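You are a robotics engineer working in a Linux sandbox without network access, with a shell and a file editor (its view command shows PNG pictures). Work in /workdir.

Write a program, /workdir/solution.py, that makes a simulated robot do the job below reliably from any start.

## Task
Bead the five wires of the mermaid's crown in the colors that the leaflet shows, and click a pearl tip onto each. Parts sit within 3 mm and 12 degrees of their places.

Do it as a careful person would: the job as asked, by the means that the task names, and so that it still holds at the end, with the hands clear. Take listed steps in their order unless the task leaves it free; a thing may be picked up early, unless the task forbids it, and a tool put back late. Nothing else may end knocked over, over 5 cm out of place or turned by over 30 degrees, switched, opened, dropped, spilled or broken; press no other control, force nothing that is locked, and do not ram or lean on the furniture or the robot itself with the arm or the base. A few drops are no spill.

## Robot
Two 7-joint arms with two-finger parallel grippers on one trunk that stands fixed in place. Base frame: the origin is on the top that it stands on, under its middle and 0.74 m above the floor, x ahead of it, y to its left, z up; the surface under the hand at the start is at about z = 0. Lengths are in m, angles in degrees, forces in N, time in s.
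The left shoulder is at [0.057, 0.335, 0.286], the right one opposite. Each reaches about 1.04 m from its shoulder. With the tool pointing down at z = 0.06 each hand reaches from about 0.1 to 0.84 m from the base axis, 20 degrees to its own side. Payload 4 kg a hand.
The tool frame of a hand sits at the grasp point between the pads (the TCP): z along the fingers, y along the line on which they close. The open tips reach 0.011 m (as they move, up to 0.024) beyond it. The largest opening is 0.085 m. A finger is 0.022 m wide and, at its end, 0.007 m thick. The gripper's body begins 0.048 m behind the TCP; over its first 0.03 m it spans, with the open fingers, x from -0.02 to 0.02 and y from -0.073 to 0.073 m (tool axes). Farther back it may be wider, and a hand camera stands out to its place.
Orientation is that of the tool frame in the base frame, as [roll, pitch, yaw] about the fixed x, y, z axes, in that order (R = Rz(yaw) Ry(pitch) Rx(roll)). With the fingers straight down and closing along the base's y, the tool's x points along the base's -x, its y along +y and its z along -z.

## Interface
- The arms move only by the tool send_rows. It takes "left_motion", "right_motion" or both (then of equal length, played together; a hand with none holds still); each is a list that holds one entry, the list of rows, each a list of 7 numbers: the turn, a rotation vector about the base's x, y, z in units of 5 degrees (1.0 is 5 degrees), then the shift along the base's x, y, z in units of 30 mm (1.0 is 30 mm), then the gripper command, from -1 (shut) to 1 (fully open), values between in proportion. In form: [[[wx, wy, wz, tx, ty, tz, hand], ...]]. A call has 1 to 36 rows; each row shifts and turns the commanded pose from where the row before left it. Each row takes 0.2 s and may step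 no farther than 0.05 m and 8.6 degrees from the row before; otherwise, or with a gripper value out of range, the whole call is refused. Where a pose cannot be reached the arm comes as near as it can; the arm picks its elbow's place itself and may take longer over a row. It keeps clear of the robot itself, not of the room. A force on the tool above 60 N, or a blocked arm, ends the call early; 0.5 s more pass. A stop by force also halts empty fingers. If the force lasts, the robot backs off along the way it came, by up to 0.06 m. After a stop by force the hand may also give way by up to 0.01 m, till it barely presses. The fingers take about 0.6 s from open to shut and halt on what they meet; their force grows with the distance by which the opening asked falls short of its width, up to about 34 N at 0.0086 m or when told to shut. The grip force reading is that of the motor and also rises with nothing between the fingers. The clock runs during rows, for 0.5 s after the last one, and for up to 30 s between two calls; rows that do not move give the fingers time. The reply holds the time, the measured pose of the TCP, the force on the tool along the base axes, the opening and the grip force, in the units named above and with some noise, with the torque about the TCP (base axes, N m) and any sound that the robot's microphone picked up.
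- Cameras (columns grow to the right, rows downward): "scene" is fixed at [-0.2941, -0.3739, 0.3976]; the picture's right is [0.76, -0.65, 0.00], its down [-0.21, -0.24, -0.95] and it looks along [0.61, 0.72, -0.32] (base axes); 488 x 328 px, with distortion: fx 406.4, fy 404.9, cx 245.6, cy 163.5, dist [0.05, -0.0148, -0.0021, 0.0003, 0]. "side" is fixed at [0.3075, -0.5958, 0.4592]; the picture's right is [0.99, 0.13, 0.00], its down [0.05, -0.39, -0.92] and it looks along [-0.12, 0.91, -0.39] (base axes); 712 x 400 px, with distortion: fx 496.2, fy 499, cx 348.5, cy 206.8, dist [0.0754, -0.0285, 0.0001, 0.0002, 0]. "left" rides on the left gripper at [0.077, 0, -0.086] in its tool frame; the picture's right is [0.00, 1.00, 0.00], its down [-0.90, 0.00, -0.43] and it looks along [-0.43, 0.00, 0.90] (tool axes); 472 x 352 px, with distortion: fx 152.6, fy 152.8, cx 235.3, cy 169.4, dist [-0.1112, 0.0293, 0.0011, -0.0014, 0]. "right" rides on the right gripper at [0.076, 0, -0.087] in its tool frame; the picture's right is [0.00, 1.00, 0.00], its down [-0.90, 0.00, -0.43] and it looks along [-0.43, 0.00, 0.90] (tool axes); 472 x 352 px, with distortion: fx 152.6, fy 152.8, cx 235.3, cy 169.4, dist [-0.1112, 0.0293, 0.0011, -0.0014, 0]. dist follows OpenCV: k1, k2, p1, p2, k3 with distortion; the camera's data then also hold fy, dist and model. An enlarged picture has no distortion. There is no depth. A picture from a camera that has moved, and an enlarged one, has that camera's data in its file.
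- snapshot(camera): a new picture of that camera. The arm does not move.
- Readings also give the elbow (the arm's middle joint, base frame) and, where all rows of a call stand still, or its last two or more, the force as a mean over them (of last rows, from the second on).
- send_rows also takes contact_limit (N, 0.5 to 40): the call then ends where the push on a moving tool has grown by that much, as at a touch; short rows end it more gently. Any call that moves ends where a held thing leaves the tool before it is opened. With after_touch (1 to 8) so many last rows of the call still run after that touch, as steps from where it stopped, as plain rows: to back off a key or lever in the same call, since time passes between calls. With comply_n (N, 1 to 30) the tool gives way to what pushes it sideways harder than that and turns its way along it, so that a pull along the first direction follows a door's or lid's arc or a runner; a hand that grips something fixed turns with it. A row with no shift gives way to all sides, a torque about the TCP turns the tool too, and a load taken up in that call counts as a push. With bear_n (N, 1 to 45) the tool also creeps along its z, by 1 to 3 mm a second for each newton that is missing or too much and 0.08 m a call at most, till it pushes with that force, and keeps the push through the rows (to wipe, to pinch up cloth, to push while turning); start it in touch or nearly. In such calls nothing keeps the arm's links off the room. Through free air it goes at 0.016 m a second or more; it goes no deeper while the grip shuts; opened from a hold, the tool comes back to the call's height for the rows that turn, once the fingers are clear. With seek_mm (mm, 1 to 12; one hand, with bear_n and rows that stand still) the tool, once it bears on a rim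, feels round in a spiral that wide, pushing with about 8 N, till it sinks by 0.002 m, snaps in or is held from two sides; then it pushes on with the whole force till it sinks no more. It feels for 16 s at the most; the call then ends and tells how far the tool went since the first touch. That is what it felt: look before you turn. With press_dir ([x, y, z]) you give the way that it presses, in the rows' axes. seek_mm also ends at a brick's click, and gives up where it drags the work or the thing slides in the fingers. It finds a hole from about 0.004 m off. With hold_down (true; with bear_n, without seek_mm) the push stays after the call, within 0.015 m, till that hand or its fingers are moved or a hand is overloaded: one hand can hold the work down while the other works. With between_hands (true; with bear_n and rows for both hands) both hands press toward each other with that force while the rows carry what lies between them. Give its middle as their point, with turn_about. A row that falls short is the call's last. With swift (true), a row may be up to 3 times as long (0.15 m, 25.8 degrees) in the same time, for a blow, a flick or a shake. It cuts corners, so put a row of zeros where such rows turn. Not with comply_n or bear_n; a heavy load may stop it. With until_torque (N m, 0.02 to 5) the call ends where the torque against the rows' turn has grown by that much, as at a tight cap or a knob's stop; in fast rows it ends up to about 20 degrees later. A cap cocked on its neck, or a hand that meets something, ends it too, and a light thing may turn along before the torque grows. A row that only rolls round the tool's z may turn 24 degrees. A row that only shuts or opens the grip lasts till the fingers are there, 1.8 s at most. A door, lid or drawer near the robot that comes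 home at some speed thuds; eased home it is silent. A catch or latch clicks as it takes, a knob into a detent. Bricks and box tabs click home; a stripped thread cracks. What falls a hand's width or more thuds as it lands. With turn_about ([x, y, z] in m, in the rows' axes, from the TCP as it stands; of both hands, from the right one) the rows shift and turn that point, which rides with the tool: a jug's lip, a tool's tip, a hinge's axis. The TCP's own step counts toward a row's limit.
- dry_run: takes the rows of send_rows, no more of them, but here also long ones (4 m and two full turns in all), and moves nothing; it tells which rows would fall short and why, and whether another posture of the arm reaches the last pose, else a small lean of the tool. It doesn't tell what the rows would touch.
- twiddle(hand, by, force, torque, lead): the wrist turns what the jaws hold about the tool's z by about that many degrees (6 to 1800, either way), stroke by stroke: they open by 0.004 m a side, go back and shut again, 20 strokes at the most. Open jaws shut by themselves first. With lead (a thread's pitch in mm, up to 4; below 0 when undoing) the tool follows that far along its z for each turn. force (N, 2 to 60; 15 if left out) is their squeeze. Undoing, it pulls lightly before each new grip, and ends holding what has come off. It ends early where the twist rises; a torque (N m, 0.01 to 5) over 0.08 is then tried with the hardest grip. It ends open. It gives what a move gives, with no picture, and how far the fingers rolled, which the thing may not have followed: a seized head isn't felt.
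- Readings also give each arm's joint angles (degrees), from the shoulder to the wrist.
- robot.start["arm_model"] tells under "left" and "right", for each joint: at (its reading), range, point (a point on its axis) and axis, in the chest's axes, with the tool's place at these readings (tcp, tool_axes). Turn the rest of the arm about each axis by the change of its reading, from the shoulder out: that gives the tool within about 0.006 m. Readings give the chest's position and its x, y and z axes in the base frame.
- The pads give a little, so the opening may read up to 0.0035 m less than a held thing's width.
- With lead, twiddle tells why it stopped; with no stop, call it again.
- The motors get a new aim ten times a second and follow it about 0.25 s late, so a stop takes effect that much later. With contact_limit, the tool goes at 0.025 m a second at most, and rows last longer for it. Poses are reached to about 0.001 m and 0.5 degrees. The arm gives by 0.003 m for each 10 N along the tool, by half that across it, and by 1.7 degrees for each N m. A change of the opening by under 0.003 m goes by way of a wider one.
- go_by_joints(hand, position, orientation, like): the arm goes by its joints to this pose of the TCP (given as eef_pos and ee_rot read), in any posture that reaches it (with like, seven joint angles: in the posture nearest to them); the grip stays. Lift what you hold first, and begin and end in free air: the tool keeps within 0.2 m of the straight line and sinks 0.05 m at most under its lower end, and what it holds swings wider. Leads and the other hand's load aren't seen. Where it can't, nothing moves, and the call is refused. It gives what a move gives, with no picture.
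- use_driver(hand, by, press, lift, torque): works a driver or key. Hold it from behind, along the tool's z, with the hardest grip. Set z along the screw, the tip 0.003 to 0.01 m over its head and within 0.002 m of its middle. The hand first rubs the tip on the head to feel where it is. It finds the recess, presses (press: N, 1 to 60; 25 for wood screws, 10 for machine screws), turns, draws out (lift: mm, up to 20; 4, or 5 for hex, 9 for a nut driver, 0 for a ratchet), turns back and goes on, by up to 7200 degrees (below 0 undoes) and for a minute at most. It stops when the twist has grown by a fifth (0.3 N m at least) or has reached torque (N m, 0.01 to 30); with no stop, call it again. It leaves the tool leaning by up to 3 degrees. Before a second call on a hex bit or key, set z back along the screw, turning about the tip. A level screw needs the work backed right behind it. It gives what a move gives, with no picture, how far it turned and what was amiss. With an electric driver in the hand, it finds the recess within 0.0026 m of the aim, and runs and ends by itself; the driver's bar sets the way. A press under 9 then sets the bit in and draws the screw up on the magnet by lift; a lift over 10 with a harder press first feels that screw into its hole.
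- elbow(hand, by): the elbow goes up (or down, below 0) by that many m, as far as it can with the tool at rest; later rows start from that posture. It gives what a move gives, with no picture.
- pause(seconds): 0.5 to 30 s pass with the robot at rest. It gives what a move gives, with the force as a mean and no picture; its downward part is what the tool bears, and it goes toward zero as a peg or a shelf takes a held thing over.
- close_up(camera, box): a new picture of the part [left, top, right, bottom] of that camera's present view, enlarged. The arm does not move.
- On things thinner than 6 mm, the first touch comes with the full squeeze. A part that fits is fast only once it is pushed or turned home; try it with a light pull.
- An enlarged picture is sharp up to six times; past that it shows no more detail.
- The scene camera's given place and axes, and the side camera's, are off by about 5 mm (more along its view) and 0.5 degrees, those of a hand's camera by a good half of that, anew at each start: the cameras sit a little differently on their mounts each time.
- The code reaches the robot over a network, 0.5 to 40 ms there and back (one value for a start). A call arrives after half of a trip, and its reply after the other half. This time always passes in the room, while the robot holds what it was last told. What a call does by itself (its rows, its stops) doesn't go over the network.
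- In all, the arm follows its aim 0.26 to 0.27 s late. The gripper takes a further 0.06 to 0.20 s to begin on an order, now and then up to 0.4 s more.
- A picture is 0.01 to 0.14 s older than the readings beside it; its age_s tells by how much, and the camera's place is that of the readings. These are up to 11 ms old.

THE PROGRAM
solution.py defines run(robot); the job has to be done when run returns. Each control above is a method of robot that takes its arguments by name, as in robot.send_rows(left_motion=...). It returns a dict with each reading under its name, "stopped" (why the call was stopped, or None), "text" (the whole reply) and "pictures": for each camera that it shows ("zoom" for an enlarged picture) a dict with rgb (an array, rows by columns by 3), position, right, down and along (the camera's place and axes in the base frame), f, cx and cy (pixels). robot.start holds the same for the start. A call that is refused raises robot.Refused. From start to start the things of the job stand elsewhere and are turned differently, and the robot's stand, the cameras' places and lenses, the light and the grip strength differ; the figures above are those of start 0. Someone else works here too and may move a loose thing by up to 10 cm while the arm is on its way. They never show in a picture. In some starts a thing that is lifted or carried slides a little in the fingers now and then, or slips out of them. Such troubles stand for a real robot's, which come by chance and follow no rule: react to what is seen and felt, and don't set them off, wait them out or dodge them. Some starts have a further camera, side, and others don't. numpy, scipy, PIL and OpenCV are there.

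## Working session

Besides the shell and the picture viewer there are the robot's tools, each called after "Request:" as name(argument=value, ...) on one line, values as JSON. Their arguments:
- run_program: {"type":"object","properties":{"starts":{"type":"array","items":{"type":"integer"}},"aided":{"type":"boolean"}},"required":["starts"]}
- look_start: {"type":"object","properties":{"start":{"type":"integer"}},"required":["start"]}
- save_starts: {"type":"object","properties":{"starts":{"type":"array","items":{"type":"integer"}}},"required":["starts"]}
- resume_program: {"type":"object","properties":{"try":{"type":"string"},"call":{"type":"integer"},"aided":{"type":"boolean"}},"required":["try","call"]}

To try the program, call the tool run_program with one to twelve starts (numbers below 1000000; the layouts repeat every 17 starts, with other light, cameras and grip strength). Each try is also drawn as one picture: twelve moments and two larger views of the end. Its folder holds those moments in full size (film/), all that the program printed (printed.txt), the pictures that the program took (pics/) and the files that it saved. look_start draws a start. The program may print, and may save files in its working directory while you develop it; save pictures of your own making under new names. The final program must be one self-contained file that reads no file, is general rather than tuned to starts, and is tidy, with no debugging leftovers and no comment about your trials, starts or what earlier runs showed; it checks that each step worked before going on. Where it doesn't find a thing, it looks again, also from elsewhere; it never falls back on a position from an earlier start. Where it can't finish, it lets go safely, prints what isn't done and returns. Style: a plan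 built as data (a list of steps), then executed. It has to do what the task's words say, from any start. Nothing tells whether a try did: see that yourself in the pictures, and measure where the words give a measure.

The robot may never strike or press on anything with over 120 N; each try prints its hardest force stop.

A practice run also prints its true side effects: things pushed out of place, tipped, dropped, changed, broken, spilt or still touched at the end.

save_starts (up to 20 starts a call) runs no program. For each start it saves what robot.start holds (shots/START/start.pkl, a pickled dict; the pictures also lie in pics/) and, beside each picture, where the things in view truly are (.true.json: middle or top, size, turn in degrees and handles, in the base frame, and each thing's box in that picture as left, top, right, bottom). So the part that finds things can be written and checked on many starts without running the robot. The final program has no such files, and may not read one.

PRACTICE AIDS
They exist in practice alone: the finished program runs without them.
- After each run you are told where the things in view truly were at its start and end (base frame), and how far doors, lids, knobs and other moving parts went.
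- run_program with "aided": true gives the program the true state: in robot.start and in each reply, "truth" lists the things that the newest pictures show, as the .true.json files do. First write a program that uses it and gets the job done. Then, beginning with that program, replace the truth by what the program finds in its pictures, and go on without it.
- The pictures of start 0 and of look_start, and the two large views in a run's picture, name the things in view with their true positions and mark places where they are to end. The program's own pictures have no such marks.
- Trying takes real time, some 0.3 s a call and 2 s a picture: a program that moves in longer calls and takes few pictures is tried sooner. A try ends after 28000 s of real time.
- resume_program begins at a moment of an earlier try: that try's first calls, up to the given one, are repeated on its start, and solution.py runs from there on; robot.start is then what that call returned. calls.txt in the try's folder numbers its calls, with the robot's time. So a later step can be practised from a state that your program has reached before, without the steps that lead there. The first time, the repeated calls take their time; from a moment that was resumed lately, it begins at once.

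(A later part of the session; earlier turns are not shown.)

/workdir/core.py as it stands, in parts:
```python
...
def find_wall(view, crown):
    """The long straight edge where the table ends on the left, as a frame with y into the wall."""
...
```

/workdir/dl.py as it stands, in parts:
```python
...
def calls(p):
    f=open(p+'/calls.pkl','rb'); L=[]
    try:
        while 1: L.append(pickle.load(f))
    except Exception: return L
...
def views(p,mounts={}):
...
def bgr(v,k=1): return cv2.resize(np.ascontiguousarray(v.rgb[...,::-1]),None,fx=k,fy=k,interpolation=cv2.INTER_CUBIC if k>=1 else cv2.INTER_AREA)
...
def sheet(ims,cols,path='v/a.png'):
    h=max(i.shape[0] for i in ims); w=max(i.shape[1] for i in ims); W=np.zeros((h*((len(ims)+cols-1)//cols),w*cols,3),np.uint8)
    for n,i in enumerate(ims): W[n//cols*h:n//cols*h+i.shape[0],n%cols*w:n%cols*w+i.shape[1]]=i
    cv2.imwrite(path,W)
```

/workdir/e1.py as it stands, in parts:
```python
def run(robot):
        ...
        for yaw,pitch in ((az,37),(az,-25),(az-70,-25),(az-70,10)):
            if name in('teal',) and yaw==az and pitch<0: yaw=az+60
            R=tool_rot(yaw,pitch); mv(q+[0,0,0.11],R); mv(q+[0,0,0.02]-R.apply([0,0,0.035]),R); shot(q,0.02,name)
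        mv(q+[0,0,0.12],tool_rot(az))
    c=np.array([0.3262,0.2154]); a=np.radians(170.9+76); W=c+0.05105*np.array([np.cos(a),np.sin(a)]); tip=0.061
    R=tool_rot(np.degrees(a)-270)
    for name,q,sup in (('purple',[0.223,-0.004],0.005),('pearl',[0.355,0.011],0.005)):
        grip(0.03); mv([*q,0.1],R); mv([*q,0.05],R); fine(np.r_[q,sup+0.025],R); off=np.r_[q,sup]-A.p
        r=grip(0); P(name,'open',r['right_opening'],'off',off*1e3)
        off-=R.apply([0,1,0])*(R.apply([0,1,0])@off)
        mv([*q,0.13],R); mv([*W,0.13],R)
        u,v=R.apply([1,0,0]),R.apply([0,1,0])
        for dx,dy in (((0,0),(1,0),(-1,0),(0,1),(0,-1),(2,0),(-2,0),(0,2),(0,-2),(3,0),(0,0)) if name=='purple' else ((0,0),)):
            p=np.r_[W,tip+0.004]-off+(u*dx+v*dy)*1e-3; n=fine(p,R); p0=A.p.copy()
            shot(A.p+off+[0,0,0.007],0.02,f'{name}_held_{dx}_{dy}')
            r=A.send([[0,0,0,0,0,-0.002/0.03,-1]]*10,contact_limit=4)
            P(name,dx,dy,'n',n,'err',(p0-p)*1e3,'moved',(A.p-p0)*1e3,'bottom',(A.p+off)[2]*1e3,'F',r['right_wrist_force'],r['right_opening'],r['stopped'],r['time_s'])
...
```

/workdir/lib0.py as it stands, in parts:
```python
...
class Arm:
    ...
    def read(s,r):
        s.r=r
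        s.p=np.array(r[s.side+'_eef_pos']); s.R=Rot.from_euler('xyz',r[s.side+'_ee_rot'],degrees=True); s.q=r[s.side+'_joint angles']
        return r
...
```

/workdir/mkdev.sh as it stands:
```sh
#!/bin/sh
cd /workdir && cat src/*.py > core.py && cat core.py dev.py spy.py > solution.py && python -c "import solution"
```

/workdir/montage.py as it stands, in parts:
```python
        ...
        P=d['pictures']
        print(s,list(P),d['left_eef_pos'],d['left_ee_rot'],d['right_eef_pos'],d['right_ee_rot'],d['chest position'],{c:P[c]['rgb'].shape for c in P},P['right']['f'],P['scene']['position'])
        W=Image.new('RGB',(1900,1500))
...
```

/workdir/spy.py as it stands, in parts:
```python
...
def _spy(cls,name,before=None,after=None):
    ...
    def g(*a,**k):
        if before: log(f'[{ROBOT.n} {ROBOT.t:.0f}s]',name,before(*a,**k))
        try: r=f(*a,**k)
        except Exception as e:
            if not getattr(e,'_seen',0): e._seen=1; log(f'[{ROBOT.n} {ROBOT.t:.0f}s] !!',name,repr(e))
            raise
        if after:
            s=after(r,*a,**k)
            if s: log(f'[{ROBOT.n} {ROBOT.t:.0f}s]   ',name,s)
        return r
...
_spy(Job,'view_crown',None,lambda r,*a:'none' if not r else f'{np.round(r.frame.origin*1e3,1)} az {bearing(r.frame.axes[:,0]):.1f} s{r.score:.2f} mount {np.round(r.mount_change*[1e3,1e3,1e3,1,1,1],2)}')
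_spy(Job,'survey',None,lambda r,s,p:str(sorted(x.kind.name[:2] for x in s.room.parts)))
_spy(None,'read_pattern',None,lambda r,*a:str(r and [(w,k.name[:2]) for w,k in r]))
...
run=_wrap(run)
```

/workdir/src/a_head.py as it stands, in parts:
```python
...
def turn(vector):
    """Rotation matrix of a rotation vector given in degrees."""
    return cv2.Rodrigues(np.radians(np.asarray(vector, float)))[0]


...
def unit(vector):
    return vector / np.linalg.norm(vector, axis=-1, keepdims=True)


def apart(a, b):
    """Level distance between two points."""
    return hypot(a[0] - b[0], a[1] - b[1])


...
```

```bash
cd /workdir && python - <<'EOF'
s=open('spy.py').read()
s=s.replace("""            s=after(r,*a,**k)
""","""            try: s=after(r,*a)
            except Exception as e: s='logfail '+repr(e)
""").replace("lambda r,s,p:str(sorted","lambda r,s,*p:str(sorted")
open('spy.py','w').write(s)
EOF
cat > replay.py <<'EOF'
"""smoke test: feed recorded replies to solution.py while the call names match"""
import sys,os,pickle
sys.path.insert(0,'/workdir'); from dl import calls
import solution
C=calls(sys.argv[1]); os.makedirs('/tmp/rp',exist_ok=True); os.chdir('/tmp/rp')
class End(BaseException): pass
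class R:
    start=C[0][2]; Refused=KeyError; i=0
    def __getattr__(s,name):
        def call(**k):
            s.i+=1
            if s.i>=len(C) or C[s.i][0]!=name or s.i>int(sys.argv[2]): raise End(f'replay ends at {s.i} {name}')
            return C[s.i][2]
        return call
try: solution.run(R())
except End as e: print(e)
EOF
./mkdev.sh; python replay.py /workdir/runs/010_start0 125; grep -v travel /tmp/rp/out.txt | tail -8 | cut -c1-170
```

```text
replay ends at 95 send_rows
[75 101s] mount ======== purple bead wire 0
[81 108s]    measure_part 2 views purple bead at [122.9 170.7   6.8] ax [0. 0. 1.] s0.80 tilt 0 moved [-0.8  0.5 -1.2] truth purple bead err [-0.1 -0.3 -0.2]
[83 112s]    take_first the purple bead: cost 0.39 (0.123 0.171 0.026 y45 p0) w25 wire=False
[84 115s]    feel_towards lim 4 touch False off [ 0.4 -0.1 -0.8] F[-0.1, 0.0, 0.4] 
[85 116s]    set_width 0.0 -> 15.3
[87 118s]    measure_held purple bead at [-0.7  0.3 18.2] ax [-0.02 -0.04 -1.  ] s0.75 change [-0.5  0.3  0. ] truth purple bead err [-0.5 -0.9 -0.2]
[89 122s]    take_first put down the purple bead: cost 0.25 (0.322 0.267 0.065 y45 p-1) w21 wire=True
[90 122s]    measure_held purple bead at [-1.7  0.3 18.2] ax [ 0.02 -0.04 -1.  ] s0.63 change [-1.  0. -0.] truth purple bead err [-0.9 -1.8 -1.8]
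```

Request:
run_program(starts=[1,7,9,4], aided=true)

```text
start 1: the program ran to its end; ended at 766 s after 481 calls; force stops 0; side effects: none; picture: runs/012_start1/film.png
truly, at the start (base frame, m): purple bead middle [0.391, -0.032, 0.012], turned 116.0 degrees; teal bead middle [0.361, 0.5, 0.008], turned -7.0 degrees; yellow bead middle [0.284, -0.071, 0.005], turned -103.0 degrees; purple bead middle [0.178, -0.051, 0.007], turned -81.0 degrees; yellow bead middle [0.196, 0.341, 0.005], turned 178.0 degrees; teal bead middle [0.479, 0.529, 0.008], turned -144.0 degrees; yellow bead middle [0.373, 0.324, 0.008], turned 154.0 degrees; pink bead middle [0.262, 0.012, 0.011], turned -56.0 degrees; teal bead middle [0.164, 0.198, 0.008], turned 175.0 degrees; yellow bead middle [0.116, 0.17, 0.005], turned -34.0 degrees; purple bead middle [0.427, 0.399, 0.012], turned -28.0 degrees; purple bead middle [0.21, 0.286, 0.007], turned -142.0 degrees; pearl tip middle [0.344, 0.571, 0.009], turned -17.0 degrees; pearl tip middle [0.403, 0.497, 0.009], turned -49.0 degrees; pearl tip middle [0.286, 0.329, 0.009], turned -55.0 degrees; pearl tip middle [0.143, 0.121, 0.009], turned -165.0 degrees
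truly, at the end (base frame, m): teal bead middle [0.276, 0.223, 0.058], turned -58.0 degrees; yellow bead middle [0.275, 0.223, 0.045], turned -88.0 degrees; purple bead middle [0.322, 0.267, 0.047], turned -104.0 degrees; yellow bead middle [0.282, 0.191, 0.061], turned -151.0 degrees; teal bead middle [0.282, 0.191, 0.048], turned 141.0 degrees; yellow bead middle [0.276, 0.223, 0.071], turned 137.0 degrees; pink bead middle [0.276, 0.223, 0.082], turned -53.0 degrees; teal bead middle [0.292, 0.253, 0.048], turned 173.0 degrees; yellow bead middle [0.292, 0.253, 0.061], turned -35.0 degrees; purple bead middle [0.282, 0.19, 0.073], turned -87.0 degrees; purple bead middle [0.306, 0.168, 0.047], turned -96.0 degrees; pearl tip middle [0.291, 0.253, 0.089], turned -46.0 degrees; pearl tip middle [0.282, 0.191, 0.089], turned -140.0 degrees; pearl tip middle [0.276, 0.223, 0.097], turned -56.0 degrees; pearl tip middle [0.306, 0.168, 0.063], turned -165.0 degrees; pearl tip middle [0.322, 0.266, 0.063], turned -82.0 degrees
Trying again: the fingers did not close on the pearl tip.

start 7: the program ran to its end; ended at 482 s after 346 calls; force stops 0; side effects: none; picture: runs/012_start7/film.png
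truly, at the start (base frame, m): purple bead middle [0.253, -0.358, 0.007], turned 146.0 degrees; teal bead middle [0.215, 0.053, 0.008], turned 149.0 degrees; yellow bead middle [0.188, 0.005, 0.005], turned 48.0 degrees; purple bead middle [0.148, -0.015, 0.007], turned 84.0 degrees; yellow bead middle [0.524, 0.214, 0.005], turned 128.0 degrees; teal bead middle [0.305, 0.035, 0.008], turned 162.0 degrees; yellow bead middle [0.178, -0.048, 0.005], turned -20.0 degrees; pink bead middle [0.137, -0.348, 0.006], turned 155.0 degrees; teal bead middle [0.13, -0.06, 0.008], turned -4.0 degrees; yellow bead middle [0.319, -0.299, 0.01], turned -164.0 degrees; purple bead middle [0.129, 0.16, 0.007], turned 179.0 degrees; purple bead middle [0.122, -0.14, 0.007], turned 95.0 degrees; pearl tip middle [0.102, 0.044, 0.009], turned 126.0 degrees; pearl tip middle [0.242, 0.017, 0.009], turned -30.0 degrees; pearl tip middle [0.362, 0.034, 0.007], turned 173.0 degrees; pearl tip middle [0.443, -0.326, 0.009], turned 143.0 degrees
truly, at the end (base frame, m): purple bead middle [0.253, -0.358, 0.007], turned 146.0 degrees; teal bead middle [0.291, -0.03, 0.048], turned 118.0 degrees; yellow bead middle [0.276, -0.06, 0.045], turned 32.0 degrees; purple bead middle [0.148, -0.015, 0.007], turned 84.0 degrees; yellow bead middle [0.524, 0.214, 0.005], turned 128.0 degrees; teal bead middle [0.305, 0.035, 0.008], turned 162.0 degrees; yellow bead middle [0.291, -0.031, 0.061], turned -20.0 degrees; pink bead middle [0.137, -0.348, 0.006], turned 155.0 degrees; teal bead middle [0.281, -0.093, 0.048], turned -3.0 degrees; yellow bead middle [0.319, -0.299, 0.01], turned -164.0 degrees; purple bead middle [0.306, -0.115, 0.047], turned -132.0 degrees; purple bead middle [0.321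, -0.017, 0.047], turned 155.0 degrees; pearl tip middle [0.102, 0.044, 0.009], turned 126.0 degrees; pearl tip middle [0.242, 0.017, 0.009], turned -30.0 degrees; pearl tip middle [0.362, 0.034, 0.007], turned 173.0 degrees; pearl tip middle [0.443, -0.326, 0.009], turned 143.0 degrees
Trying again: the left arm was stopped: stopped in row 8 (left hand): the arm was blocked (upper arm on something outside); the commanded pose is now the measured one.
Trying again: the left arm was stopped: stopped in row 9 (left hand): the arm was blocked (upper arm on something outside); the commanded pose is now the measured one.
Trying again: the left arm was stopped: stopped in row 13 (left hand): the arm was blocked (upper arm on something outside); the commanded pose is now the measured one.
Trying again: the left arm was stopped: stopped in row 10 (left hand): the arm was blocked (upper arm on something outside); the commanded pose is now the measured one.
CRASH ^^^^^^^^^
  File "solution.py", line 1555, in g
    try: r=f(*a,**k)
           ~^^^^^^^^
  File "solution.py", line 1367, in fetch
    part = self.seek(kind)
  File "solution.py", line 1340, in seek
    raise Trouble(f"no {kind.name} is to be found")
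<run_path>.Trouble: no teal bead is to be found

start 9: the program ran to its end; ended at 1412 s after 822 calls; force stops 0; side effects: cr tip is still touched; picture: runs/012_start9/film.png
truly, at the start (base frame, m): purple bead middle [0.373, -0.05, 0.012], turned 178.0 degrees; teal bead middle [0.163, 0.23, 0.008], turned -161.0 degrees; yellow bead middle [0.222, 0.275, 0.005], turned 28.0 degrees; purple bead middle [0.138, -0.073, 0.007], turned -29.0 degrees; yellow bead middle [0.221, 0.49, 0.005], turned 95.0 degrees; teal bead middle [0.152, 0.173, 0.008], turned 42.0 degrees; yellow bead middle [0.272, -0.048, 0.008], turned -61.0 degrees; pink bead middle [0.419, -0.029, 0.007], turned -102.0 degrees; teal bead middle [0.262, 0.126, 0.008], turned -176.0 degrees; yellow bead middle [0.204, 0.016, 0.008], turned 11.0 degrees; purple bead middle [0.55, 0.494, 0.007], turned 90.0 degrees; purple bead middle [0.378, 0.303, 0.007], turned -63.0 degrees; pearl tip middle [0.269, 0.554, 0.009], turned 172.0 degrees; pearl tip middle [0.146, 0.496, 0.009], turned 147.0 degrees; pearl tip middle [0.113, 0.402, 0.009], turned 145.0 degrees; pearl tip middle [0.112, 0.113, 0.009], turned -128.0 degrees
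truly, at the end (base frame, m): purple bead middle [0.323, 0.165, 0.047], turned -99.0 degrees; teal bead middle [0.292, 0.176, 0.048], turned -93.0 degrees; yellow bead middle [0.279, 0.237, 0.061], turned 83.0 degrees; purple bead middle [0.301, 0.261, 0.047], turned -63.0 degrees; yellow bead middle [0.275, 0.205, 0.071], turned 88.0 degrees; teal bead middle [0.279, 0.237, 0.048], turned 51.0 degrees; yellow bead middle [0.292, 0.177, 0.061], turned -33.0 degrees; pink bead middle [0.275, 0.205, 0.082], turned 142.0 degrees; teal bead middle [0.274, 0.204, 0.058], turned -153.0 degrees; yellow bead middle [0.275, 0.204, 0.045], turned 96.0 degrees; purple bead middle [0.292, 0.176, 0.073], turned 36.0 degrees; purple bead middle [0.279, 0.237, 0.073], turned -38.0 degrees; pearl tip middle [0.269, 0.554, 0.009], turned 172.0 degrees; pearl tip middle [0.146, 0.496, 0.009], turned 147.0 degrees; pearl tip middle [0.113, 0.402, 0.009], turned 145.0 degrees; pearl tip middle [0.32, 0.248, 0.041], turned -179.0 degrees
Trying again: the fingers did not close on the teal bead.
Trying again: the teal bead is not where it was.
Trying again: the pearl tip does not go onto the wire.
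Trying again: the pearl tip is not on wire 1.
Trying again: the pearl tip is not on wire 1.
Trying again: there is no clear way to the pearl tip.
Trying again: the pearl tip is not on wire 1.
Trying again: the pearl tip does not go onto the wire.
Trying again: the pearl tip does not go onto the wire.
Trying again: the pearl tip does not go onto the wire.
Trying again: the pearl tip does not go onto the wire.
Trying again: the pearl tip does not go onto the wire.
CRASH ile "solution.py", line 1505, in run
    job.mount(wire, kind)
    ~~~~~~~~~^^^^^^^^^^^^
  File "solution.py", line 1555, in g
    try: r=f(*a,**k)
           ~^^^^^^^^
  File "solution.py", line 1497, in mount
    raise Trouble("it went wrong too often")
<run_path>.Trouble: it went wrong too often

start 4: the program ran to its end; ended at 86 s after 55 calls; force stops 0; side effects: none; picture: runs/012_start4/film.png
truly, at the start (base frame, m): purple bead middle [0.2, -0.155, 0.007], turned -53.0 degrees; teal bead middle [0.458, 0.249, 0.008], turned -137.0 degrees; yellow bead middle [0.369, -0.38, 0.005], turned -69.0 degrees; purple bead middle [0.035, -0.199, 0.007], turned 28.0 degrees; yellow bead middle [0.136, 0.072, 0.005], turned -65.0 degrees; teal bead middle [0.253, 0.013, 0.008], turned 95.0 degrees; yellow bead middle [0.182, -0.071, 0.005], turned 40.0 degrees; pink bead middle [0.178, -0.006, 0.006], turned 28.0 degrees; teal bead middle [0.151, -0.109, 0.008], turned 154.0 degrees; yellow bead middle [0.097, -0.114, 0.005], turned 129.0 degrees; purple bead middle [0.45, 0.175, 0.012], turned 134.0 degrees; purple bead middle [0.242, 0.21, 0.007], turned -146.0 degrees; pearl tip middle [0.49, 0.223, 0.009], turned -94.0 degrees; pearl tip middle [0.211, 0.263, 0.009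], turned 46.0 degrees; pearl tip middle [0.335, 0.229, 0.009], turned 28.0 degrees; pearl tip middle [0.137, -0.156, 0.009], turned 90.0 degrees
truly, at the end (base frame, m): purple bead middle [0.2, -0.155, 0.007], turned -53.0 degrees; teal bead middle [0.458, 0.249, 0.008], turned -137.0 degrees; yellow bead middle [0.369, -0.38, 0.005], turned -69.0 degrees; purple bead middle [0.035, -0.199, 0.007], turned 28.0 degrees; yellow bead middle [0.136, 0.072, 0.005], turned -65.0 degrees; teal bead middle [0.253, 0.013, 0.008], turned 95.0 degrees; yellow bead middle [0.182, -0.071, 0.005], turned 40.0 degrees; pink bead middle [0.178, -0.006, 0.006], turned 28.0 degrees; teal bead middle [0.151, -0.109, 0.008], turned 154.0 degrees; yellow bead middle [0.097, -0.114, 0.005], turned 129.0 degrees; purple bead middle [0.45, 0.175, 0.012], turned 134.0 degrees; purple bead middle [0.242, 0.21, 0.007], turned -146.0 degrees; pearl tip middle [0.49, 0.223, 0.009], turned -94.0 degrees; pearl tip middle [0.211, 0.263, 0.009], turned 46.0 degrees; pearl tip middle [0.335, 0.229, 0.009], turned 28.0 degrees; pearl tip middle [0.137, -0.156, 0.009], turned 90.0 degrees
CRASH ^^^^^^^^^^^^^^^
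  File "solution.py", line 763, in follow
    raise Mishap(f"the {self.side} arm was stopped: {self.stopped}")
<run_path>.Mishap: the left arm was stopped: stopped in row 12 (left hand): the arm was blocked (upper arm on something outside); the commanded pose is now the measured one
```

```bash
cd /workdir; for s in 4 7; do grep -B2 STOP runs/012_start$s/out.txt | cut -c1-130; done; cat > t4.py <<'EOF'
from dl import *
for s in (4,7):
    C=calls(f'runs/012_start{s}')
    for i,(n,k,r) in enumerate(C):
        if r.get('stopped') and 'blocked' in r['stopped']: print(s,i,r['left_eef_pos'],r['left_elbow'],r['left_joint angles'],r['left_wrist_force'])
V,A,C=views('runs/012_start4')
print(find_wall([v for v in V if v.zoom<1.1][-1],np.array([.326,-.067])))
EOF
python t4.py; tail -1 runs/012_start{1,9}/out.txt
```

```text
[51 82s]    travel l (0.176 0.061 0.351 y-0 p0) elbow 7 q[72, -2, 5, 101, 0, 81, -66]
[53 82s]    survey ['gr', 'pe', 'pe', 'pe', 'pe', 'pi', 'pu', 'pu', 'te', 'te', 'te', 'ye', 'ye', 'ye']
[55] STOP stopped in row 12 (left hand): the arm was blocked (upper arm on something outside); the commanded pose is now the measu
[233 335s]    measure_part 3 views teal bead at [305.   35.1   7.8] ax [-0.11 -0.99  0.03] s0.55 tilt 88 moved [-0.2 -0.  -0.2] tr
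[235 348s]    travel r (0.399 -0.332 0.661 y0 p45) elbow 65 q[26, -18, 11, 70, 13, 84, -10]
[237] STOP stopped in row 8 (left hand): the arm was blocked (upper arm on something outside); the commanded pose is now the measu
--
[247 362s]    travel l (0.300 0.033 0.092 y255 p-15) elbow 57 q[47, 35, -17, 106, 25, 54, 24]
[248 362s]    measure_part 2 views teal bead at [305.1  34.7   7.7] ax [-0.12 -0.99 -0.04] s0.72 tilt 88 moved [-0.1 -0.9 -0.3] tr
[250] STOP stopped in row 9 (left hand): the arm was blocked (upper arm on something outside); the commanded pose is now the measu
[250 371s] !! travel Mishap('the left arm was stopped: stopped in row 9 (left hand): the arm was blocked (upper arm on something o
[250 371s] recover 
[251] STOP stopped in row 4 (left hand): the arm was blocked; the commanded pose is now the measured one
--
[256 384s]    travel l (0.311 0.031 0.093 y-15 p-15) elbow 9 q[43, 36, -1, 101, -7, 55, -24]
[257 384s]    measure_part 2 views teal bead at [305.1  35.1   7.3] ax [0.15 0.99 0.07] s0.73 tilt 86 moved [-0.   0.3 -0.4] truth
[259] STOP stopped in row 13 (left hand): the arm was blocked (upper arm on something outside); the commanded pose is now the meas
--
[270 408s]    travel l (0.302 0.033 0.093 y255 p-15) elbow 44 q[50, 34, -12, 106, 21, 53, 28]
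[271 408s]    measure_part 2 views teal bead at [305.1  35.    7.6] ax [-0.12 -0.99 -0.04] s0.68 tilt 88 moved [-0.2  0.1 -0.4] tr
[273] STOP stopped in row 10 (left hand): the arm was blocked (upper arm on something outside); the commanded pose is now the meas
[273 417s] !! travel Mishap('the left arm was stopped: stopped in row 10 (left hand): the arm was blocked (upper arm on something 
[273 417s] recover 
[274] STOP stopped in row 4 (left hand): the arm was blocked (upper arm on something outside); the commanded pose is now the measu
4 55 [0.3987, 0.2508, 0.6395] [0.0218, 0.4339, 0.6914] [67.6, -15.5, 18.3, 69.7, 35.6, 94.3, -36.5] [-0.5, -0.1, -0.5]
7 237 [0.4363, 0.1281, 0.4378] [-0.0137, 0.4378, 0.6832] [52.5, -18.6, 21.8, 116.5, 3.7, 30.9, 4.3] [0.3, -0.1, 0.0]
7 250 [0.3391, 0.0293, 0.0787] [0.3473, 0.3819, 0.5903] [-8.9, 44.6, -48.5, 125.5, 10.4, 11.4, 63.4] [0.4, 0.6, 0.1]
7 251 [0.3307, 0.0229, 0.094] [0.338, 0.3822, 0.5972] [-9.4, 43.1, -51.1, 124.8, 9.5, 14.3, 62.8] [-0.3, -0.9, 0.2]
7 259 [0.4466, 0.0484, 0.0806] [0.3325, 0.3711, 0.6024] [-6.8, 41.6, -38.6, 123.9, 12.6, -1.4, 38.9] [-0.6, 0.5, 0.6]
7 273 [0.3371, 0.0287, 0.0794] [0.3488, 0.3833, 0.5896] [-9.0, 44.3, -47.9, 126.3, 4.1, 10.1, 70.1] [-0.1, -0.3, -0.3]
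7 274 [0.3307, 0.0228, 0.0991] [0.3342, 0.3849, 0.601] [-9.8, 42.2, -50.6, 124.9, 3.2, 14.5, 69.4] [0.4, 0.2, 0.5]
Frame(origin=array([0.326, 0.436, 0.   ]), axes=array([[ 0.9877,  0.1564,  0.    ],
       [-0.1564,  0.9877,  0.    ],
       [ 0.    ,  0.    ,  1.    ]]))tail: option used in invalid context -- 1
```

View /workdir/runs/012_start4/film.png

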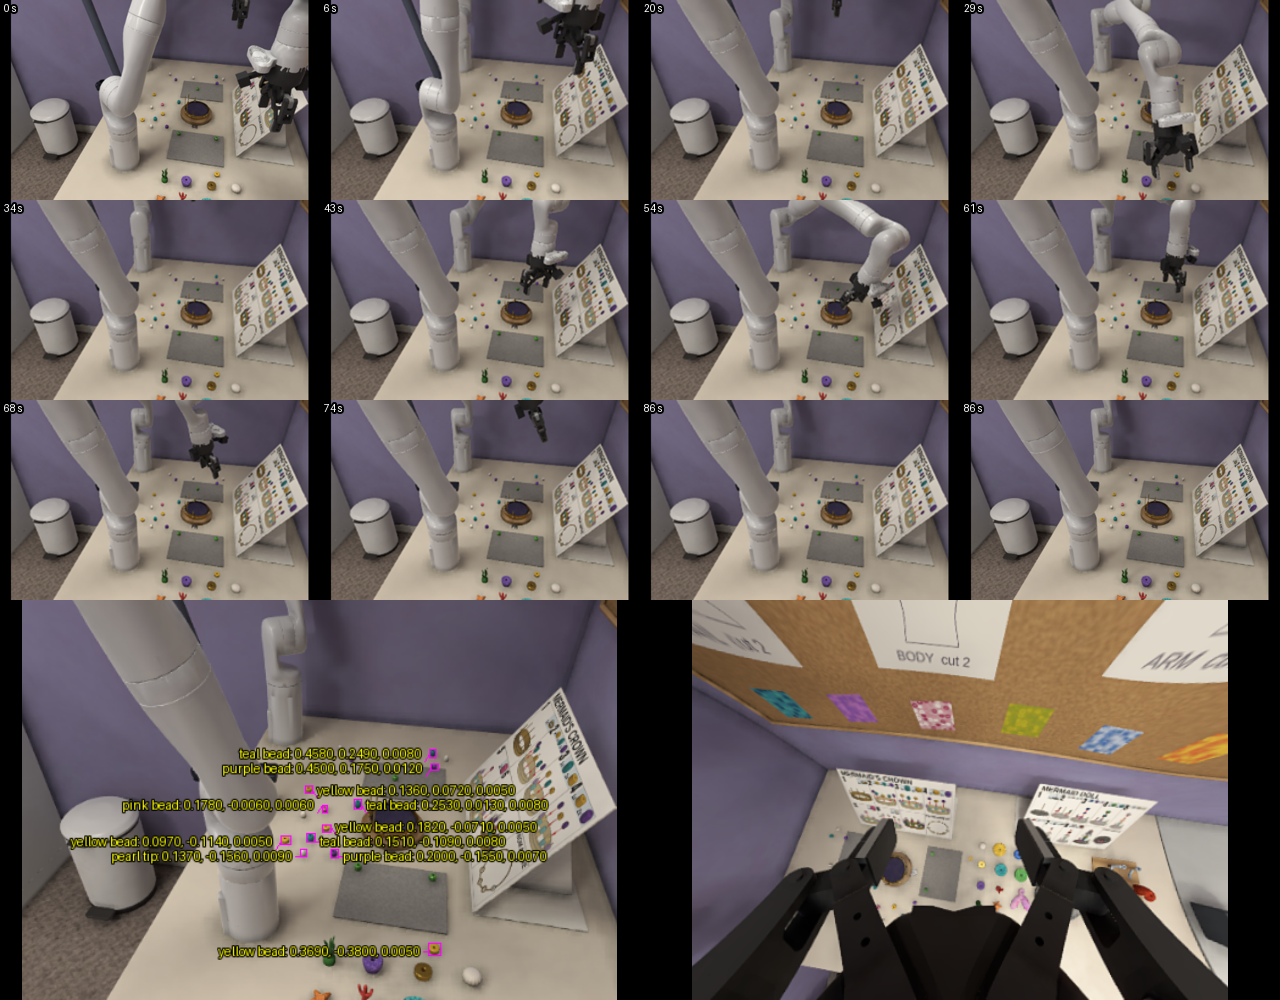

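```bash
cd /workdir && for s in 1 9; do tail -n1 runs/012_start$s/out.txt; done; cat > t5.py <<'EOF'
from dl import *
C=calls('runs/012_start7')
d=[c for c in C if c[0]=='dry_run'][3][2]; print({k:(v if k!='truth' else '') for k,v in d.items()})
print(C[0][2]['arm_model']['left'])
EOF
python t5.py
```

```text
END calls 481 sim 765.9 wall 1118.9397 cpu 64.7824 MB 141
END calls 822 sim 1411.8 wall 2157.4018 cpu 105.3221 MB 142
{'stopped': None, 'text': 'every row is in reach', 'every row is in reach': '', 'truth': '', 'pictures': {}}
{'at': [33.9, 43.06, -6.56, 43.49, 4.49, 93.58, 141.61], 'range': [[-175.0, 175.0], [-126.0, 126.0], [-175.0, 175.0], [2.0, 145.0], [-175.0, 175.0], [-117.0, 117.0], [-175.0, 175.0]], 'point': [[0.06, 0.33, -0.1283], [0.063, 0.3345, 0.0], [0.1858, 0.2596, 0.1538], [0.301, 0.1746, 0.308], [0.46, 0.0404, 0.3217], [0.5427, -0.0255, 0.3284], [0.5427, -0.0257, 0.1609]], 'axis': [[0.0, 0.0, -1.0], [0.5577, 0.83, 0.0], [0.5667, -0.3808, 0.7307], [0.6234, 0.778, -0.078], [0.7819, -0.6202, 0.0633], [0.6214, 0.7835, 0.0002], [0.0007, -0.0003, -1.0]], 'slides': [False, False, False, False, False, False, False], 'tcp': [0.5428, -0.0257, 0.0189], 'tool_axes': [[-1.0, 0.0005, -0.0007], [0.0005, 1.0, -0.0003], [0.0007, -0.0003, -1.0]]}
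```

```bash
cd /workdir && cat > t6.py <<'EOF'
from dl import *
import sys
def model(st,s):
    m=st['arm_model'][s]; return np.array(m['at']),np.array(m['point'])+[0,0,.2859],unit(np.array(m['axis'])),np.array(m['tcp'])+[0,0,.2859],np.array(m['tool_axes'])
def fk(M,q):
    at,P,Ax,tcp,TA=M; R=np.eye(3); t=np.zeros(3); ps=[];ax=[]
    for i in range(7):
        ps.append(R@P[i]+t); ax.append(R@Ax[i]); Ri=turn(Ax[i]*(q[i]-at[i])); t=R@(P[i]-Ri@P[i])+t; R=R@Ri
    p=R@tcp+t; ps=np.array(ps); ax=np.array(ax)
    return p,R@TA.T,np.vstack([np.cross(ax,p-ps).T,ax.T]),ps
def data():
    D=[]
    for run in ('010_start0','012_start1','012_start7','012_start9','012_start4'):
        C=calls('runs/'+run); st=C[0][2]; last=st
        for i,(n,k,r) in enumerate(C[1:],1):
            if n=='send_rows':
                s='left' if 'left_motion' in k else 'right'; R=np.array(k[s+'_motion'][0])
                if not r.get('stopped') and len(R)>7 and 'contact_limit' not in k: D.append((run,i,s,model(st,s),np.array(last[s+'_joint angles']),R,np.array(r[s+'_joint angles'])))
            if n!='dry_run' and 'left_eef_pos' in r: last=r
    return D
def sim(M,q,R,W=np.ones(7),pull=None,sub=2):
    q=q.copy(); p,O,_,_=fk(M,q)
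    for row in R:
        for _ in range(sub):
            p=p+row[3:6]*.03/sub; O=turn(row[:3]*5/sub)@O
            for it in range(2):
                a,B,J,_=fk(M,q); e=np.r_[p-a,cv2.Rodrigues(O@B.T)[0].ravel()]
                Jp=(J*W).T@np.linalg.inv((J*W)@J.T+1e-5*np.eye(6)); q=q+np.degrees(Jp@e)
                if pull is not None and it==0: q=q+(np.eye(7)-Jp@J)@pull(q)
    return q
if __name__=='__main__':
    D=data(); print(len(D)); E=[]
    for run,i,s,M,q0,R,q1 in D:
        q=sim(M,q0,R); E.append(np.linalg.norm(fk(M,q)[3][3]-fk(M,q1)[3][3]))
    E=np.array(E)*1e3; print(np.percentile(E,[10,50,75,90,97,100]))
    for j in np.argsort(-E)[:6]:
        run,i,s,M,q0,R,q1=D[j]; print(run,i,s,len(R),q0.round(),q1.round(),sim(M,q0,R).round())
EOF
python t6.py
```

```text
436
[  0.87     2.2071   3.5427   6.0205  48.1137 289.9623]
012_start9 207 right 16 [ -83.  -50. -142.   79.  147.  -62. -174.] [ -76.  -48. -132.  125.   55.  -37.  -66.] [-129.  -54. -219.  139.  154.   58. -144.]
012_start9 184 right 24 [ -40.  -20.  -15.   70.  158.  -86. -163.] [ -80.  -52. -135.   79.  142.  -64. -170.] [  54.   56.  -51.   80.  225.  -66. -232.]
012_start4 4 right 27 [  69.    8.   81.   87.   -8.   92. -154.] [ 76. -25.  23.  71.  44.  96. -33.] [110. -32.  23.  71.  67. 115. -46.]
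012_start9 174 right 22 [ 35.  40. -10. 128.  73. -34. -13.] [ -59.  -22.  -20.   70.  147.  -90. -154.] [ -13.  -18.   -5.   70.  173.  -83. -174.]
012_start9 411 left 25 [ 50.  62. -16.  55.  28.  93.  24.] [100.  64.  38. 136. -33. -44. -42.] [111.  75.  56. 136.  -9. -36. -72.]
012_start9 211 right 16 [-104.  -38. -172.  126.   16.  -21.  -16.] [-106.  -65. -150.   49.  -46.   96.  -33.] [-120.  -63. -188.   50.  -15.   87.  -47.]
```

```bash
cd /workdir; grep -v "travel\|survey\|ELBOW" runs/012_start9/out.txt | sed -n '/pearl tip wire 0/,$p' | cut -c1-165 | sed 's/pearl tip/PT/g; s/feel_towards/feel/' | head -62
```

```text
[426 647s] mount ======== PT wire 0
[435 662s]    measure_part 2 views PT at [112.7 113.1   8.8] ax [0. 0. 1.] s0.69 tilt 0 moved [-0.8 -0.4  0.8] truth PT err [ 0.7  0.1 -0.2]
[437 666s]    take_first the PT: cost 0.42 (0.113 0.113 0.026 y75 p0) w24 wire=False
[440 671s]    feel lim 4 touch False off [0.2 0.3 1. ] F[0.2, -0.6, 0.6] 
[441 672s]    set_width 0.0 -> 13.6
[443 674s]    measure_held PT at [-1.5 -1.  15. ] ax [ 0.17 -0.02 -0.99] s0.21 change [-1. -1. -3.] truth PT err [ -1.8  -5.8 -51.8]
[445 680s]    take_first put down the PT: cost 0.29 (0.322 0.267 0.081 y60 p0) w21 wire=True
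[446 680s]    measure_held PT at [-4.5 -1.1 19.5] ax [-0.15  0.04 -0.99] s0.28 change [-4.  -1.1  1.5] truth purple bead err [26.2 11.2  6.8]
[448 687s]    feel lim 14 touch True off [-0.6  2.  13.9] F[-0.1, -0.3, 1.4] 
[449 689s]    feel lim 22 touch False off [ 0.8  1.9 12. ] F[-3.7, -1.2, 18.9] 
[450 692s]    feel lim 2.5 touch False off [-0.7 -1.7 -4.3] F[-2.5, 0.2, 12.1] 
[453 699s]    feel lim 14 touch True off [ 0.2  1.  11.8] F[0.4, -1.2, 0.8] 
[454 701s]    feel lim 22 touch False off [ 0.3  1.5 11.2] F[-1.9, -2.0, 16.5] 
[455 704s]    feel lim 2.5 touch False off [ 0.1 -0.2 -3.9] F[-2.1, -1.0, 10.6] 
[458 711s]    feel lim 14 touch True off [ 0.3  0.8 12. ] F[0.2, 0.5, 1.9] 
[459 714s]    feel lim 22 touch False off [ 0.2  2.2 11.5] F[-2.0, -1.2, 16.0] 
[460 716s]    feel lim 2.5 touch False off [-0.1 -1.4 -4.1] F[-0.4, -1.0, 10.3] 
[463 724s]    feel lim 14 touch True off [ 1.1  1.9 11.9] F[0.6, 0.1, 2.0] 
[464 726s]    feel lim 22 touch False off [-0.   0.7 11.3] F[-0.1, -0.9, 13.8] 
[465 729s]    feel lim 2.5 touch False off [-0.1  0.1 -3.9] F[-1.6, -0.9, 9.8] 
[468 736s]    feel lim 14 touch False off [0.  2.1 7.3] F[-1.7, -1.8, 12.6] 
[469 738s]    feel lim 22 touch False off [0.1 2.  7.2] F[-2.6, -3.5, 21.6] 
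[470 740s]    feel lim 2.5 touch False off [ 0.1 -0.9 -3.7] F[-1.5, -1.6, 15.5] 
[473 748s]    feel lim 14 touch False off [0.7 0.9 7.5] F[0.8, -2.3, 10.2] 
[474 750s]    feel lim 22 touch False off [0.7 0.9 7.4] F[-0.2, -2.7, 19.6] 
[475 752s]    feel lim 2.5 touch False off [ 0.   0.1 -3.9] F[0.3, -0.4, 13.5] 
[478 760s]    feel lim 14 touch False off [0.6 1.  7.7] F[-0.5, -2.1, 11.1] 
[479 762s]    feel lim 22 touch False off [0.6 1.4 7.5] F[-1.3, -4.3, 20.5] 
[480 764s]    feel lim 2.5 touch False off [ 0.2  0.2 -4. ] F[-0.8, -2.2, 16.2] 
[481 766s] !! put_on Mishap('the PT does not go onto the wire')
[481 766s] recover 
[482 766s]    measure_held PT at [-3.9 -0.6 16.5] ax [-0.16  0.02 -0.99] s0.28 change [-3.5 -0.6 -1.5] truth purple bead err [ 0.9 -7.9 22.2]
[485 773s]    take_first put down the PT: cost 0.02 (0.322 0.267 0.081 y60 p0) w21 wire=True
[486 773s]    measure_held PT at [-3.9 -0.5 16.6] ax [-0.01  0.   -1.  ] s0.23 change [-3.5 -0.5 -1.5] truth purple bead err [31.8 13.  10.1]
[487 779s]    feel lim 14 touch False off [0.4 0.6 7.4] F[-1.3, -3.4, 11.9] 
[488 780s]    feel lim 22 touch False off [0.6 2.4 7.3] F[-2.1, -4.3, 20.1] 
[489 783s]    feel lim 2.5 touch False off [ 0.   0.  -3.9] F[-0.2, -1.0, 16.4] 
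[492 791s]    feel lim 14 touch False off [0.8 0.9 7.8] F[-1.5, -2.3, 11.5] 
[493 792s]    feel lim 22 touch False off [0.7 2.2 7.3] F[-1.8, -0.8, 19.7] 
[494 795s]    feel lim 2.5 touch False off [ 0.  -1.  -3.8] F[-1.1, -1.5, 15.1] 
[497 803s]    feel lim 14 touch False off [-0.5 -0.1  7.3] F[-0.6, -0.6, 6.8] 
[498 804s]    feel lim 22 touch False off [-0.6  3.3  7.3] F[-3.0, -1.1, 16.5] 
[499 807s]    feel lim 2.5 touch False off [ 0.5 -1.8 -4. ] F[-3.4, -1.0, 12.8] 
[502 814s]    feel lim 14 touch False off [-0.1  1.4  7.4] F[-1.0, -4.1, 12.2] 
[503 816s]    feel lim 22 touch False off [-0.3  1.9  7.3] F[-3.4, -5.1, 22.2] 
[504 819s]    feel lim 2.5 touch False off [ 0.1  0.2 -4. ] F[-2.2, -2.9, 15.1] 
[507 826s]    feel lim 14 touch False off [1.2 1.3 1.1] F[0.4, 1.2, 2.1] 
[508 827s]    feel lim 22 touch False off [0.2 1.  0.2] F[1.9, 0.1, 2.6] 
[509 828s]    feel lim 2.5 touch True off [-0.8 -1.1 -4.3] F[1.4, 0.6, 1.1] 
[510 829s]    set_width 20.8 -> 21.4
        on wire PT at [322.3 266.6  60.9] ax [0.02 0.04 1.  ] s0.23 off [ 0.1  0.3 -2. ] truth purple bead err [19.3  3.6 13.9]
        on wire PT at [321.  265.8  63.9] ax [-0.    0.01  1.  ] s0.32 off [-1.1 -0.6  1. ] truth purple bead err [18.   2.8 16.9]
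        on wire PT at [322.8 265.1  64.1] ax [0.02 0.02 1.  ] s0.31 off [ 0.6 -1.2  1.2] truth purple bead err [19.8  2.1 17.1]
[518 838s]    sits_on False
[518 838s] recover 
[534 865s]    measure_part 2 views PT at [252.  338.2  10. ] ax [0. 0. 1.] s0.52 tilt 0 moved [-0.1 -0.9  2. ] truth PT err [ 0.  -0.8  1. ]
[537 871s]    measure_part 3 views PT at [251.8 338.3   9.7] ax [0. 0. 1.] s0.51 tilt 0 moved [-0.3 -0.8  1.7] truth PT err [-0.2 -0.7  0.7]
[539 876s]    take_first the PT: cost 0.33 (0.252 0.338 0.027 y75 p0) w24 wire=False
[540 879s]    feel lim 4 touch False off [-0.3 -0.1  2.2] F[0.4, -1.0, 1.6] 
[541 880s]    set_width 0.0 -> 12.9
[543 882s]    measure_held PT at [ 0.8  0.5 19.3] ax [ 0.02  0.01 -1.  ] s0.53 change [0.6 0.5 0.1] truth PT err [0.9 0.8 1.2]
[545 885s]    take_first put down the PT: cost 0.19 (0.321 0.266 0.082 y45 p1) w21 wire=True
```

```bash
cd /workdir && grep -v "travel\|survey\|ELBOW\|set_width" runs/012_start1/out.txt | sed -n '/pearl tip wire 0/,$p' | cut -c1-165 | sed 's/pearl tip/PT/g; s/feel_towards/feel/' | head -40
```

```text
[342 538s] mount ======== PT wire 0
[348 545s]    measure_part 2 views PT at [278.1 416.7  14.2] ax [0. 0. 1.] s0.65 tilt 0 moved [0.8 0.3 6.2] truth PT err [ 0.1 -0.3  0.2]
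[350 548s]    take_first the PT: cost 0.46 (0.278 0.417 0.033 y15 p-8) w24 wire=False
[352 552s]    feel lim 4 touch False off [ 0.4 -0.3 -0.8] F[0.1, 0.2, 0.6] 
[355 555s]    measure_held PT at [ 1.8  0.5 17.3] ax [-0.15 -0.03 -0.99] s0.57 change [-0.6  0.5 -0. ] truth PT err [-0.3 -0.8  0.5]
[357 559s]    take_first put down the PT: cost 0.27 (0.323 0.267 0.081 y15 p-8) w21 wire=True
[358 559s]    measure_held PT at [ 1.8  0.5 17.2] ax [-0.15 -0.03 -0.99] s0.63 change [-0.  0. -0.] truth purple bead err [-1.   1.9 32.1]
[361] heard: snap
[361 566s]    feel lim 14 touch True off [-0.5 -0.2  8.2] F[-0.2, 0.8, 0.9] SNAP
        on wire PT at [322.2 266.7  62.4] ax [-0.04 -0.03  1.  ] s0.88 off [ 0.1  0.4 -0.7] truth purple bead err [-0.8 -0.3 15.4]
[364 569s]    sits_on True
[364 569s] mount ======== PT wire 1
[370 576s]    measure_part 2 views PT at [344.5 570.6   9. ] ax [0. 0. 1.] s0.77 tilt 0 moved [-0.8 -0.7  1. ] truth PT err [ 0.5 -0.4 -0. ]
[372 580s]    take_first the PT: cost 0.71 (0.344 0.570 0.027 y30 p-8) w24 wire=False
[374 584s]    feel lim 4 touch False off [ 0.8 -1.2  0.2] F[0.9, 0.5, -0.6] 
[377 588s]    measure_held PT at [ 2.3  0.4 18.3] ax [-0.15 -0.   -0.99] s0.72 change [-0.5  0.4  0. ] truth PT err [-0.6 -0.9 -0.2]
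[379 593s]    take_first put down the PT: cost 0.48 (0.292 0.253 0.108 y0 p-9) w21 wire=True
[380 593s]    measure_held PT at [ 2.3  0.3 18.4] ax [-0.15  0.   -0.99] s0.76 change [ 0.  -0.1  0. ] truth PT err [-0.8  0.1  0.5]
[383] heard: snap
[383 600s]    feel lim 14 touch True off [1.1 1.5 8.2] F[-0.4, 0.8, 1.4] SNAP
        on wire PT at [292.2 254.5  87.3] ax [-0.06 -0.03  1.  ] s0.75 off [ 0.6  1.6 -1.9] truth PT err [-0.8 -0.5 -1.7]
[386 603s]    sits_on True
[386 603s] mount ======== PT wire 2
[394 618s]    measure_part 2 views PT at [285.9 328.6   8.9] ax [0. 0. 1.] s0.62 tilt 0 moved [0.2 0.6 0.9] truth PT err [-0.1 -0.4 -0.1]
[398 628s]    measure_part 3 views PT at [285.7 328.6   8.6] ax [0. 0. 1.] s0.54 tilt 0 moved [0.1 0.6 0.6] truth PT err [-0.3 -0.4 -0.4]
[400 634s]    take_first the PT: cost 0.33 (0.286 0.329 0.026 y75 p0) w24 wire=False
[402 638s]    feel lim 4 touch False off [ 0.6 -1.  -0.6] F[1.1, -0.7, -0.3] 
[404 641s] !! fetch Mishap('the fingers did not close on the PT')
[404 641s] recover 
[419 665s]    measure_part 2 views PT at [219.8 309.8   8.8] ax [0. 0. 1.] s0.71 tilt 0 moved [-0.3  0.1  0.8] truth PT err [-0.2 -0.2 -0.2]
[421 670s]    take_first the PT: cost 0.26 (0.220 0.310 0.026 y60 p0) w24 wire=False
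[423 674s]    feel lim 4 touch False off [ 0.3  0.9 -0.5] F[0.4, 1.0, 0.0] 
[426 677s]    measure_held PT at [-0.5 -0.  16.5] ax [ 0.03 -0.   -1.  ] s0.60 change [ 0.5 -0.  -0. ] truth PT err [ 0.2 -0.1  0.4]
[428 681s]    take_first put down the PT: cost 0.14 (0.276 0.223 0.113 y60 p2) w21 wire=True
[429 681s]    measure_held PT at [-0.4  0.  16.6] ax [ 0.04 -0.   -1.  ] s0.58 change [0.1 0.  0.1] truth PT err [0.1 0.8 0.4]
[430] heard: snap
[430 685s]    feel lim 14 touch True off [0.5 0.6 9.5] F[0.6, 1.2, 1.9] SNAP
        on wire PT at [275.9 223.2  96.4] ax [-0.03 -0.04  1.  ] s0.78 off [ 0.1 -0.  -0.4] truth PT err [-0.1 -0.8 -0.6]
[433 688s]    sits_on True
[433 688s] mount ======== PT wire 3
```

```bash
cd /workdir && cat > t3.py <<'EOF'
from dl import *
V,A,C=views('runs/012_start9')
ims=[]
for v in V:
    if v.call in (443,446,482,486,512,543,546) or (v.call>546 and v.opening<.016 and len(ims)<12):
        im=bgr(v)[46:306,96:376].copy(); cv2.putText(im,str(v.call),(3,14),0,.5,(0,0,255)); ims.append(im)
sheet(ims,4)
for i in (439,440,441,442,445,447,448,449,450,468,507,510,511):
    r=C[i][2]
    if 'right_eef_pos' in r: print(i,r['right_eef_pos'],r['right_opening'],[(t['centre'],t['tilt']) for t in r['truth'] if 'pearl' in t['name'] and apart(t['centre'],r['right_eef_pos'])<.04])
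EOF
python t3.py;  grep -v "travel\|survey\|ELBOW\|set_width" runs/012_start9/out.txt | sed -n '/^\[545/,$p' | cut -c1-165 | sed 's/pearl tip/PT/g; s/feel_towards/feel/' | grep -v "lim 22\|lim 2.5" | head -24
```

```text
439 [0.1128, 0.1125, 0.0551] 0.0233 [([0.112, 0.113, 0.009], 0)]
440 [0.1129, 0.1134, 0.0268] 0.0233 [([0.112, 0.113, 0.009], 0)]
441 [0.1129, 0.1134, 0.0268] 0.0136 [([0.113, 0.113, 0.009], 1)]
442 [0.1136, 0.1134, 0.0552] 0.0085 [([0.114, 0.118, 0.092], 21)]
445 [0.3213, 0.2665, 0.0993] 0.0085 [([0.323, 0.271, 0.136], 21)]
447 [0.3223, 0.2667, 0.0984] 0.0085 [([0.324, 0.271, 0.136], 21)]
448 [0.3218, 0.2687, 0.0859] 0.0085 [([0.323, 0.273, 0.123], 20)]
449 [0.3232, 0.2686, 0.084] 0.0085 [([0.325, 0.272, 0.121], 20)]
450 [0.3225, 0.2669, 0.0837] 0.0085 [([0.323, 0.271, 0.121], 20)]
468 [0.3238, 0.268, 0.0793] 0.0091 [([0.325, 0.272, 0.117], 20)]
507 [0.325, 0.2672, 0.0731] 0.0091 [([0.326, 0.272, 0.11], 20)]
510 [0.3254, 0.2635, 0.0729] 0.0214 [([0.33, 0.267, 0.069], 61)]
511 [0.324, 0.2658, 0.1022] 0.0202 []
[545 885s]    take_first put down the PT: cost 0.19 (0.321 0.266 0.082 y45 p1) w21 wire=True
[546 885s]    measure_held PT at [ 0.9  0.4 19.4] ax [ 0.    0.02 -1.  ] s0.76 change [ 0.1 -0.1  0.1] truth PT err [0.7 0.6 1. ]
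[547 890s]    feel lim 14 touch False off [-0.5  0.8  4.9] F[-0.4, -0.7, 6.9] 
        on wire PT at [322.7 265.3  62.5] ax [0.01 0.02 1.  ] s0.27 off [ 0.5 -1.1 -0.5] truth purple bead err [18.7  3.3 15.5]
        on wire PT at [321.4 266.8  60.9] ax [-0.01  0.    1.  ] s0.30 off [-0.7  0.5 -2. ] truth purple bead err [17.4  4.8 13.9]
        on wire PT at [323.3 265.3  65. ] ax [0.01 0.03 1.  ] s0.28 off [ 1.1 -1.   2.1] truth purple bead err [19.3  3.3 18. ]
[558 904s]    sits_on False
[558 904s] recover 
[572 924s]    measure_part 2 views PT at [321.9 252.2  40.9] ax [ 0.02 -1.    0.06] s0.77 tilt 87 moved [-0.7 -1.7 -2.1] truth PT err [-0.1 -0.8 -0.1]
[572 924s] !! take_first Mishap('there is no clear way to the PT')
[572 924s] recover 
[583 938s]    measure_part 2 views PT at [508.8 455.4   8.7] ax [0. 0. 1.] s0.65 tilt 0 moved [-0.4 -0.5  0.7] truth PT err [239.8 -98.6  -0.3]
[586 945s]    take_first the PT: cost 1.18 (0.511 0.456 0.027 y15 p-8) w24 wire=False
[587 948s]    feel lim 4 touch False off [-0.2  0.  -0.8] F[0.1, -0.2, 0.4] 
[590 951s]    measure_held PT at [-0.5 -0.  17.6] ax [-0.15  0.03 -0.99] s0.53 change [-0.5 -0.   0. ] truth PT err [239.7 -98.3  30.8]
[592 956s]    take_first put down the PT: cost 1.31 (0.323 0.269 0.081 y75 p-8) w21 wire=True
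[593 956s]    measure_held PT at [-0.4 -0.  17.7] ax [-0.17  0.04 -0.98] s0.59 change [0. 0. 0.] truth purple bead err [17.6  3.8 32.8]
[595 959s]    take_first put down the PT: cost 0.34 (0.324 0.269 0.081 y60 p-10) w21 wire=True
[596 959s]    measure_held PT at [-0.4  0.  17.7] ax [-0.17  0.05 -0.98] s0.56 change [ 0.  0. -0.] truth purple bead err [18.9  4.4 33.1]
[597 963s]    feel lim 14 touch False off [ 1.5 -0.3  4.3] F[-0.1, -0.1, 8.9] 
[602 974s]    feel lim 14 touch False off [ 0.7 -0.3  4.4] F[1.4, -0.4, 10.9] 
        on wire PT at [321.8 267.3  61.3] ax [-0.01  0.01  1.  ] s0.24 off [-0.1  0.9 -1.9] truth PT err [ 0.8 14.3 20.3]
        on wire PT at [321.  267.6  65.1] ax [-0.    0.01  1.  ] s0.20 off [-0.9  1.2  1.9] truth purple bead err [20.   6.6 18.1]
        on wire PT at [322.9 265.6  61.3] ax [-0.   -0.02  1.  ] s0.09 off [ 1.  -0.7 -1.9] truth PT err [ 1.9 12.6 20.3]
```

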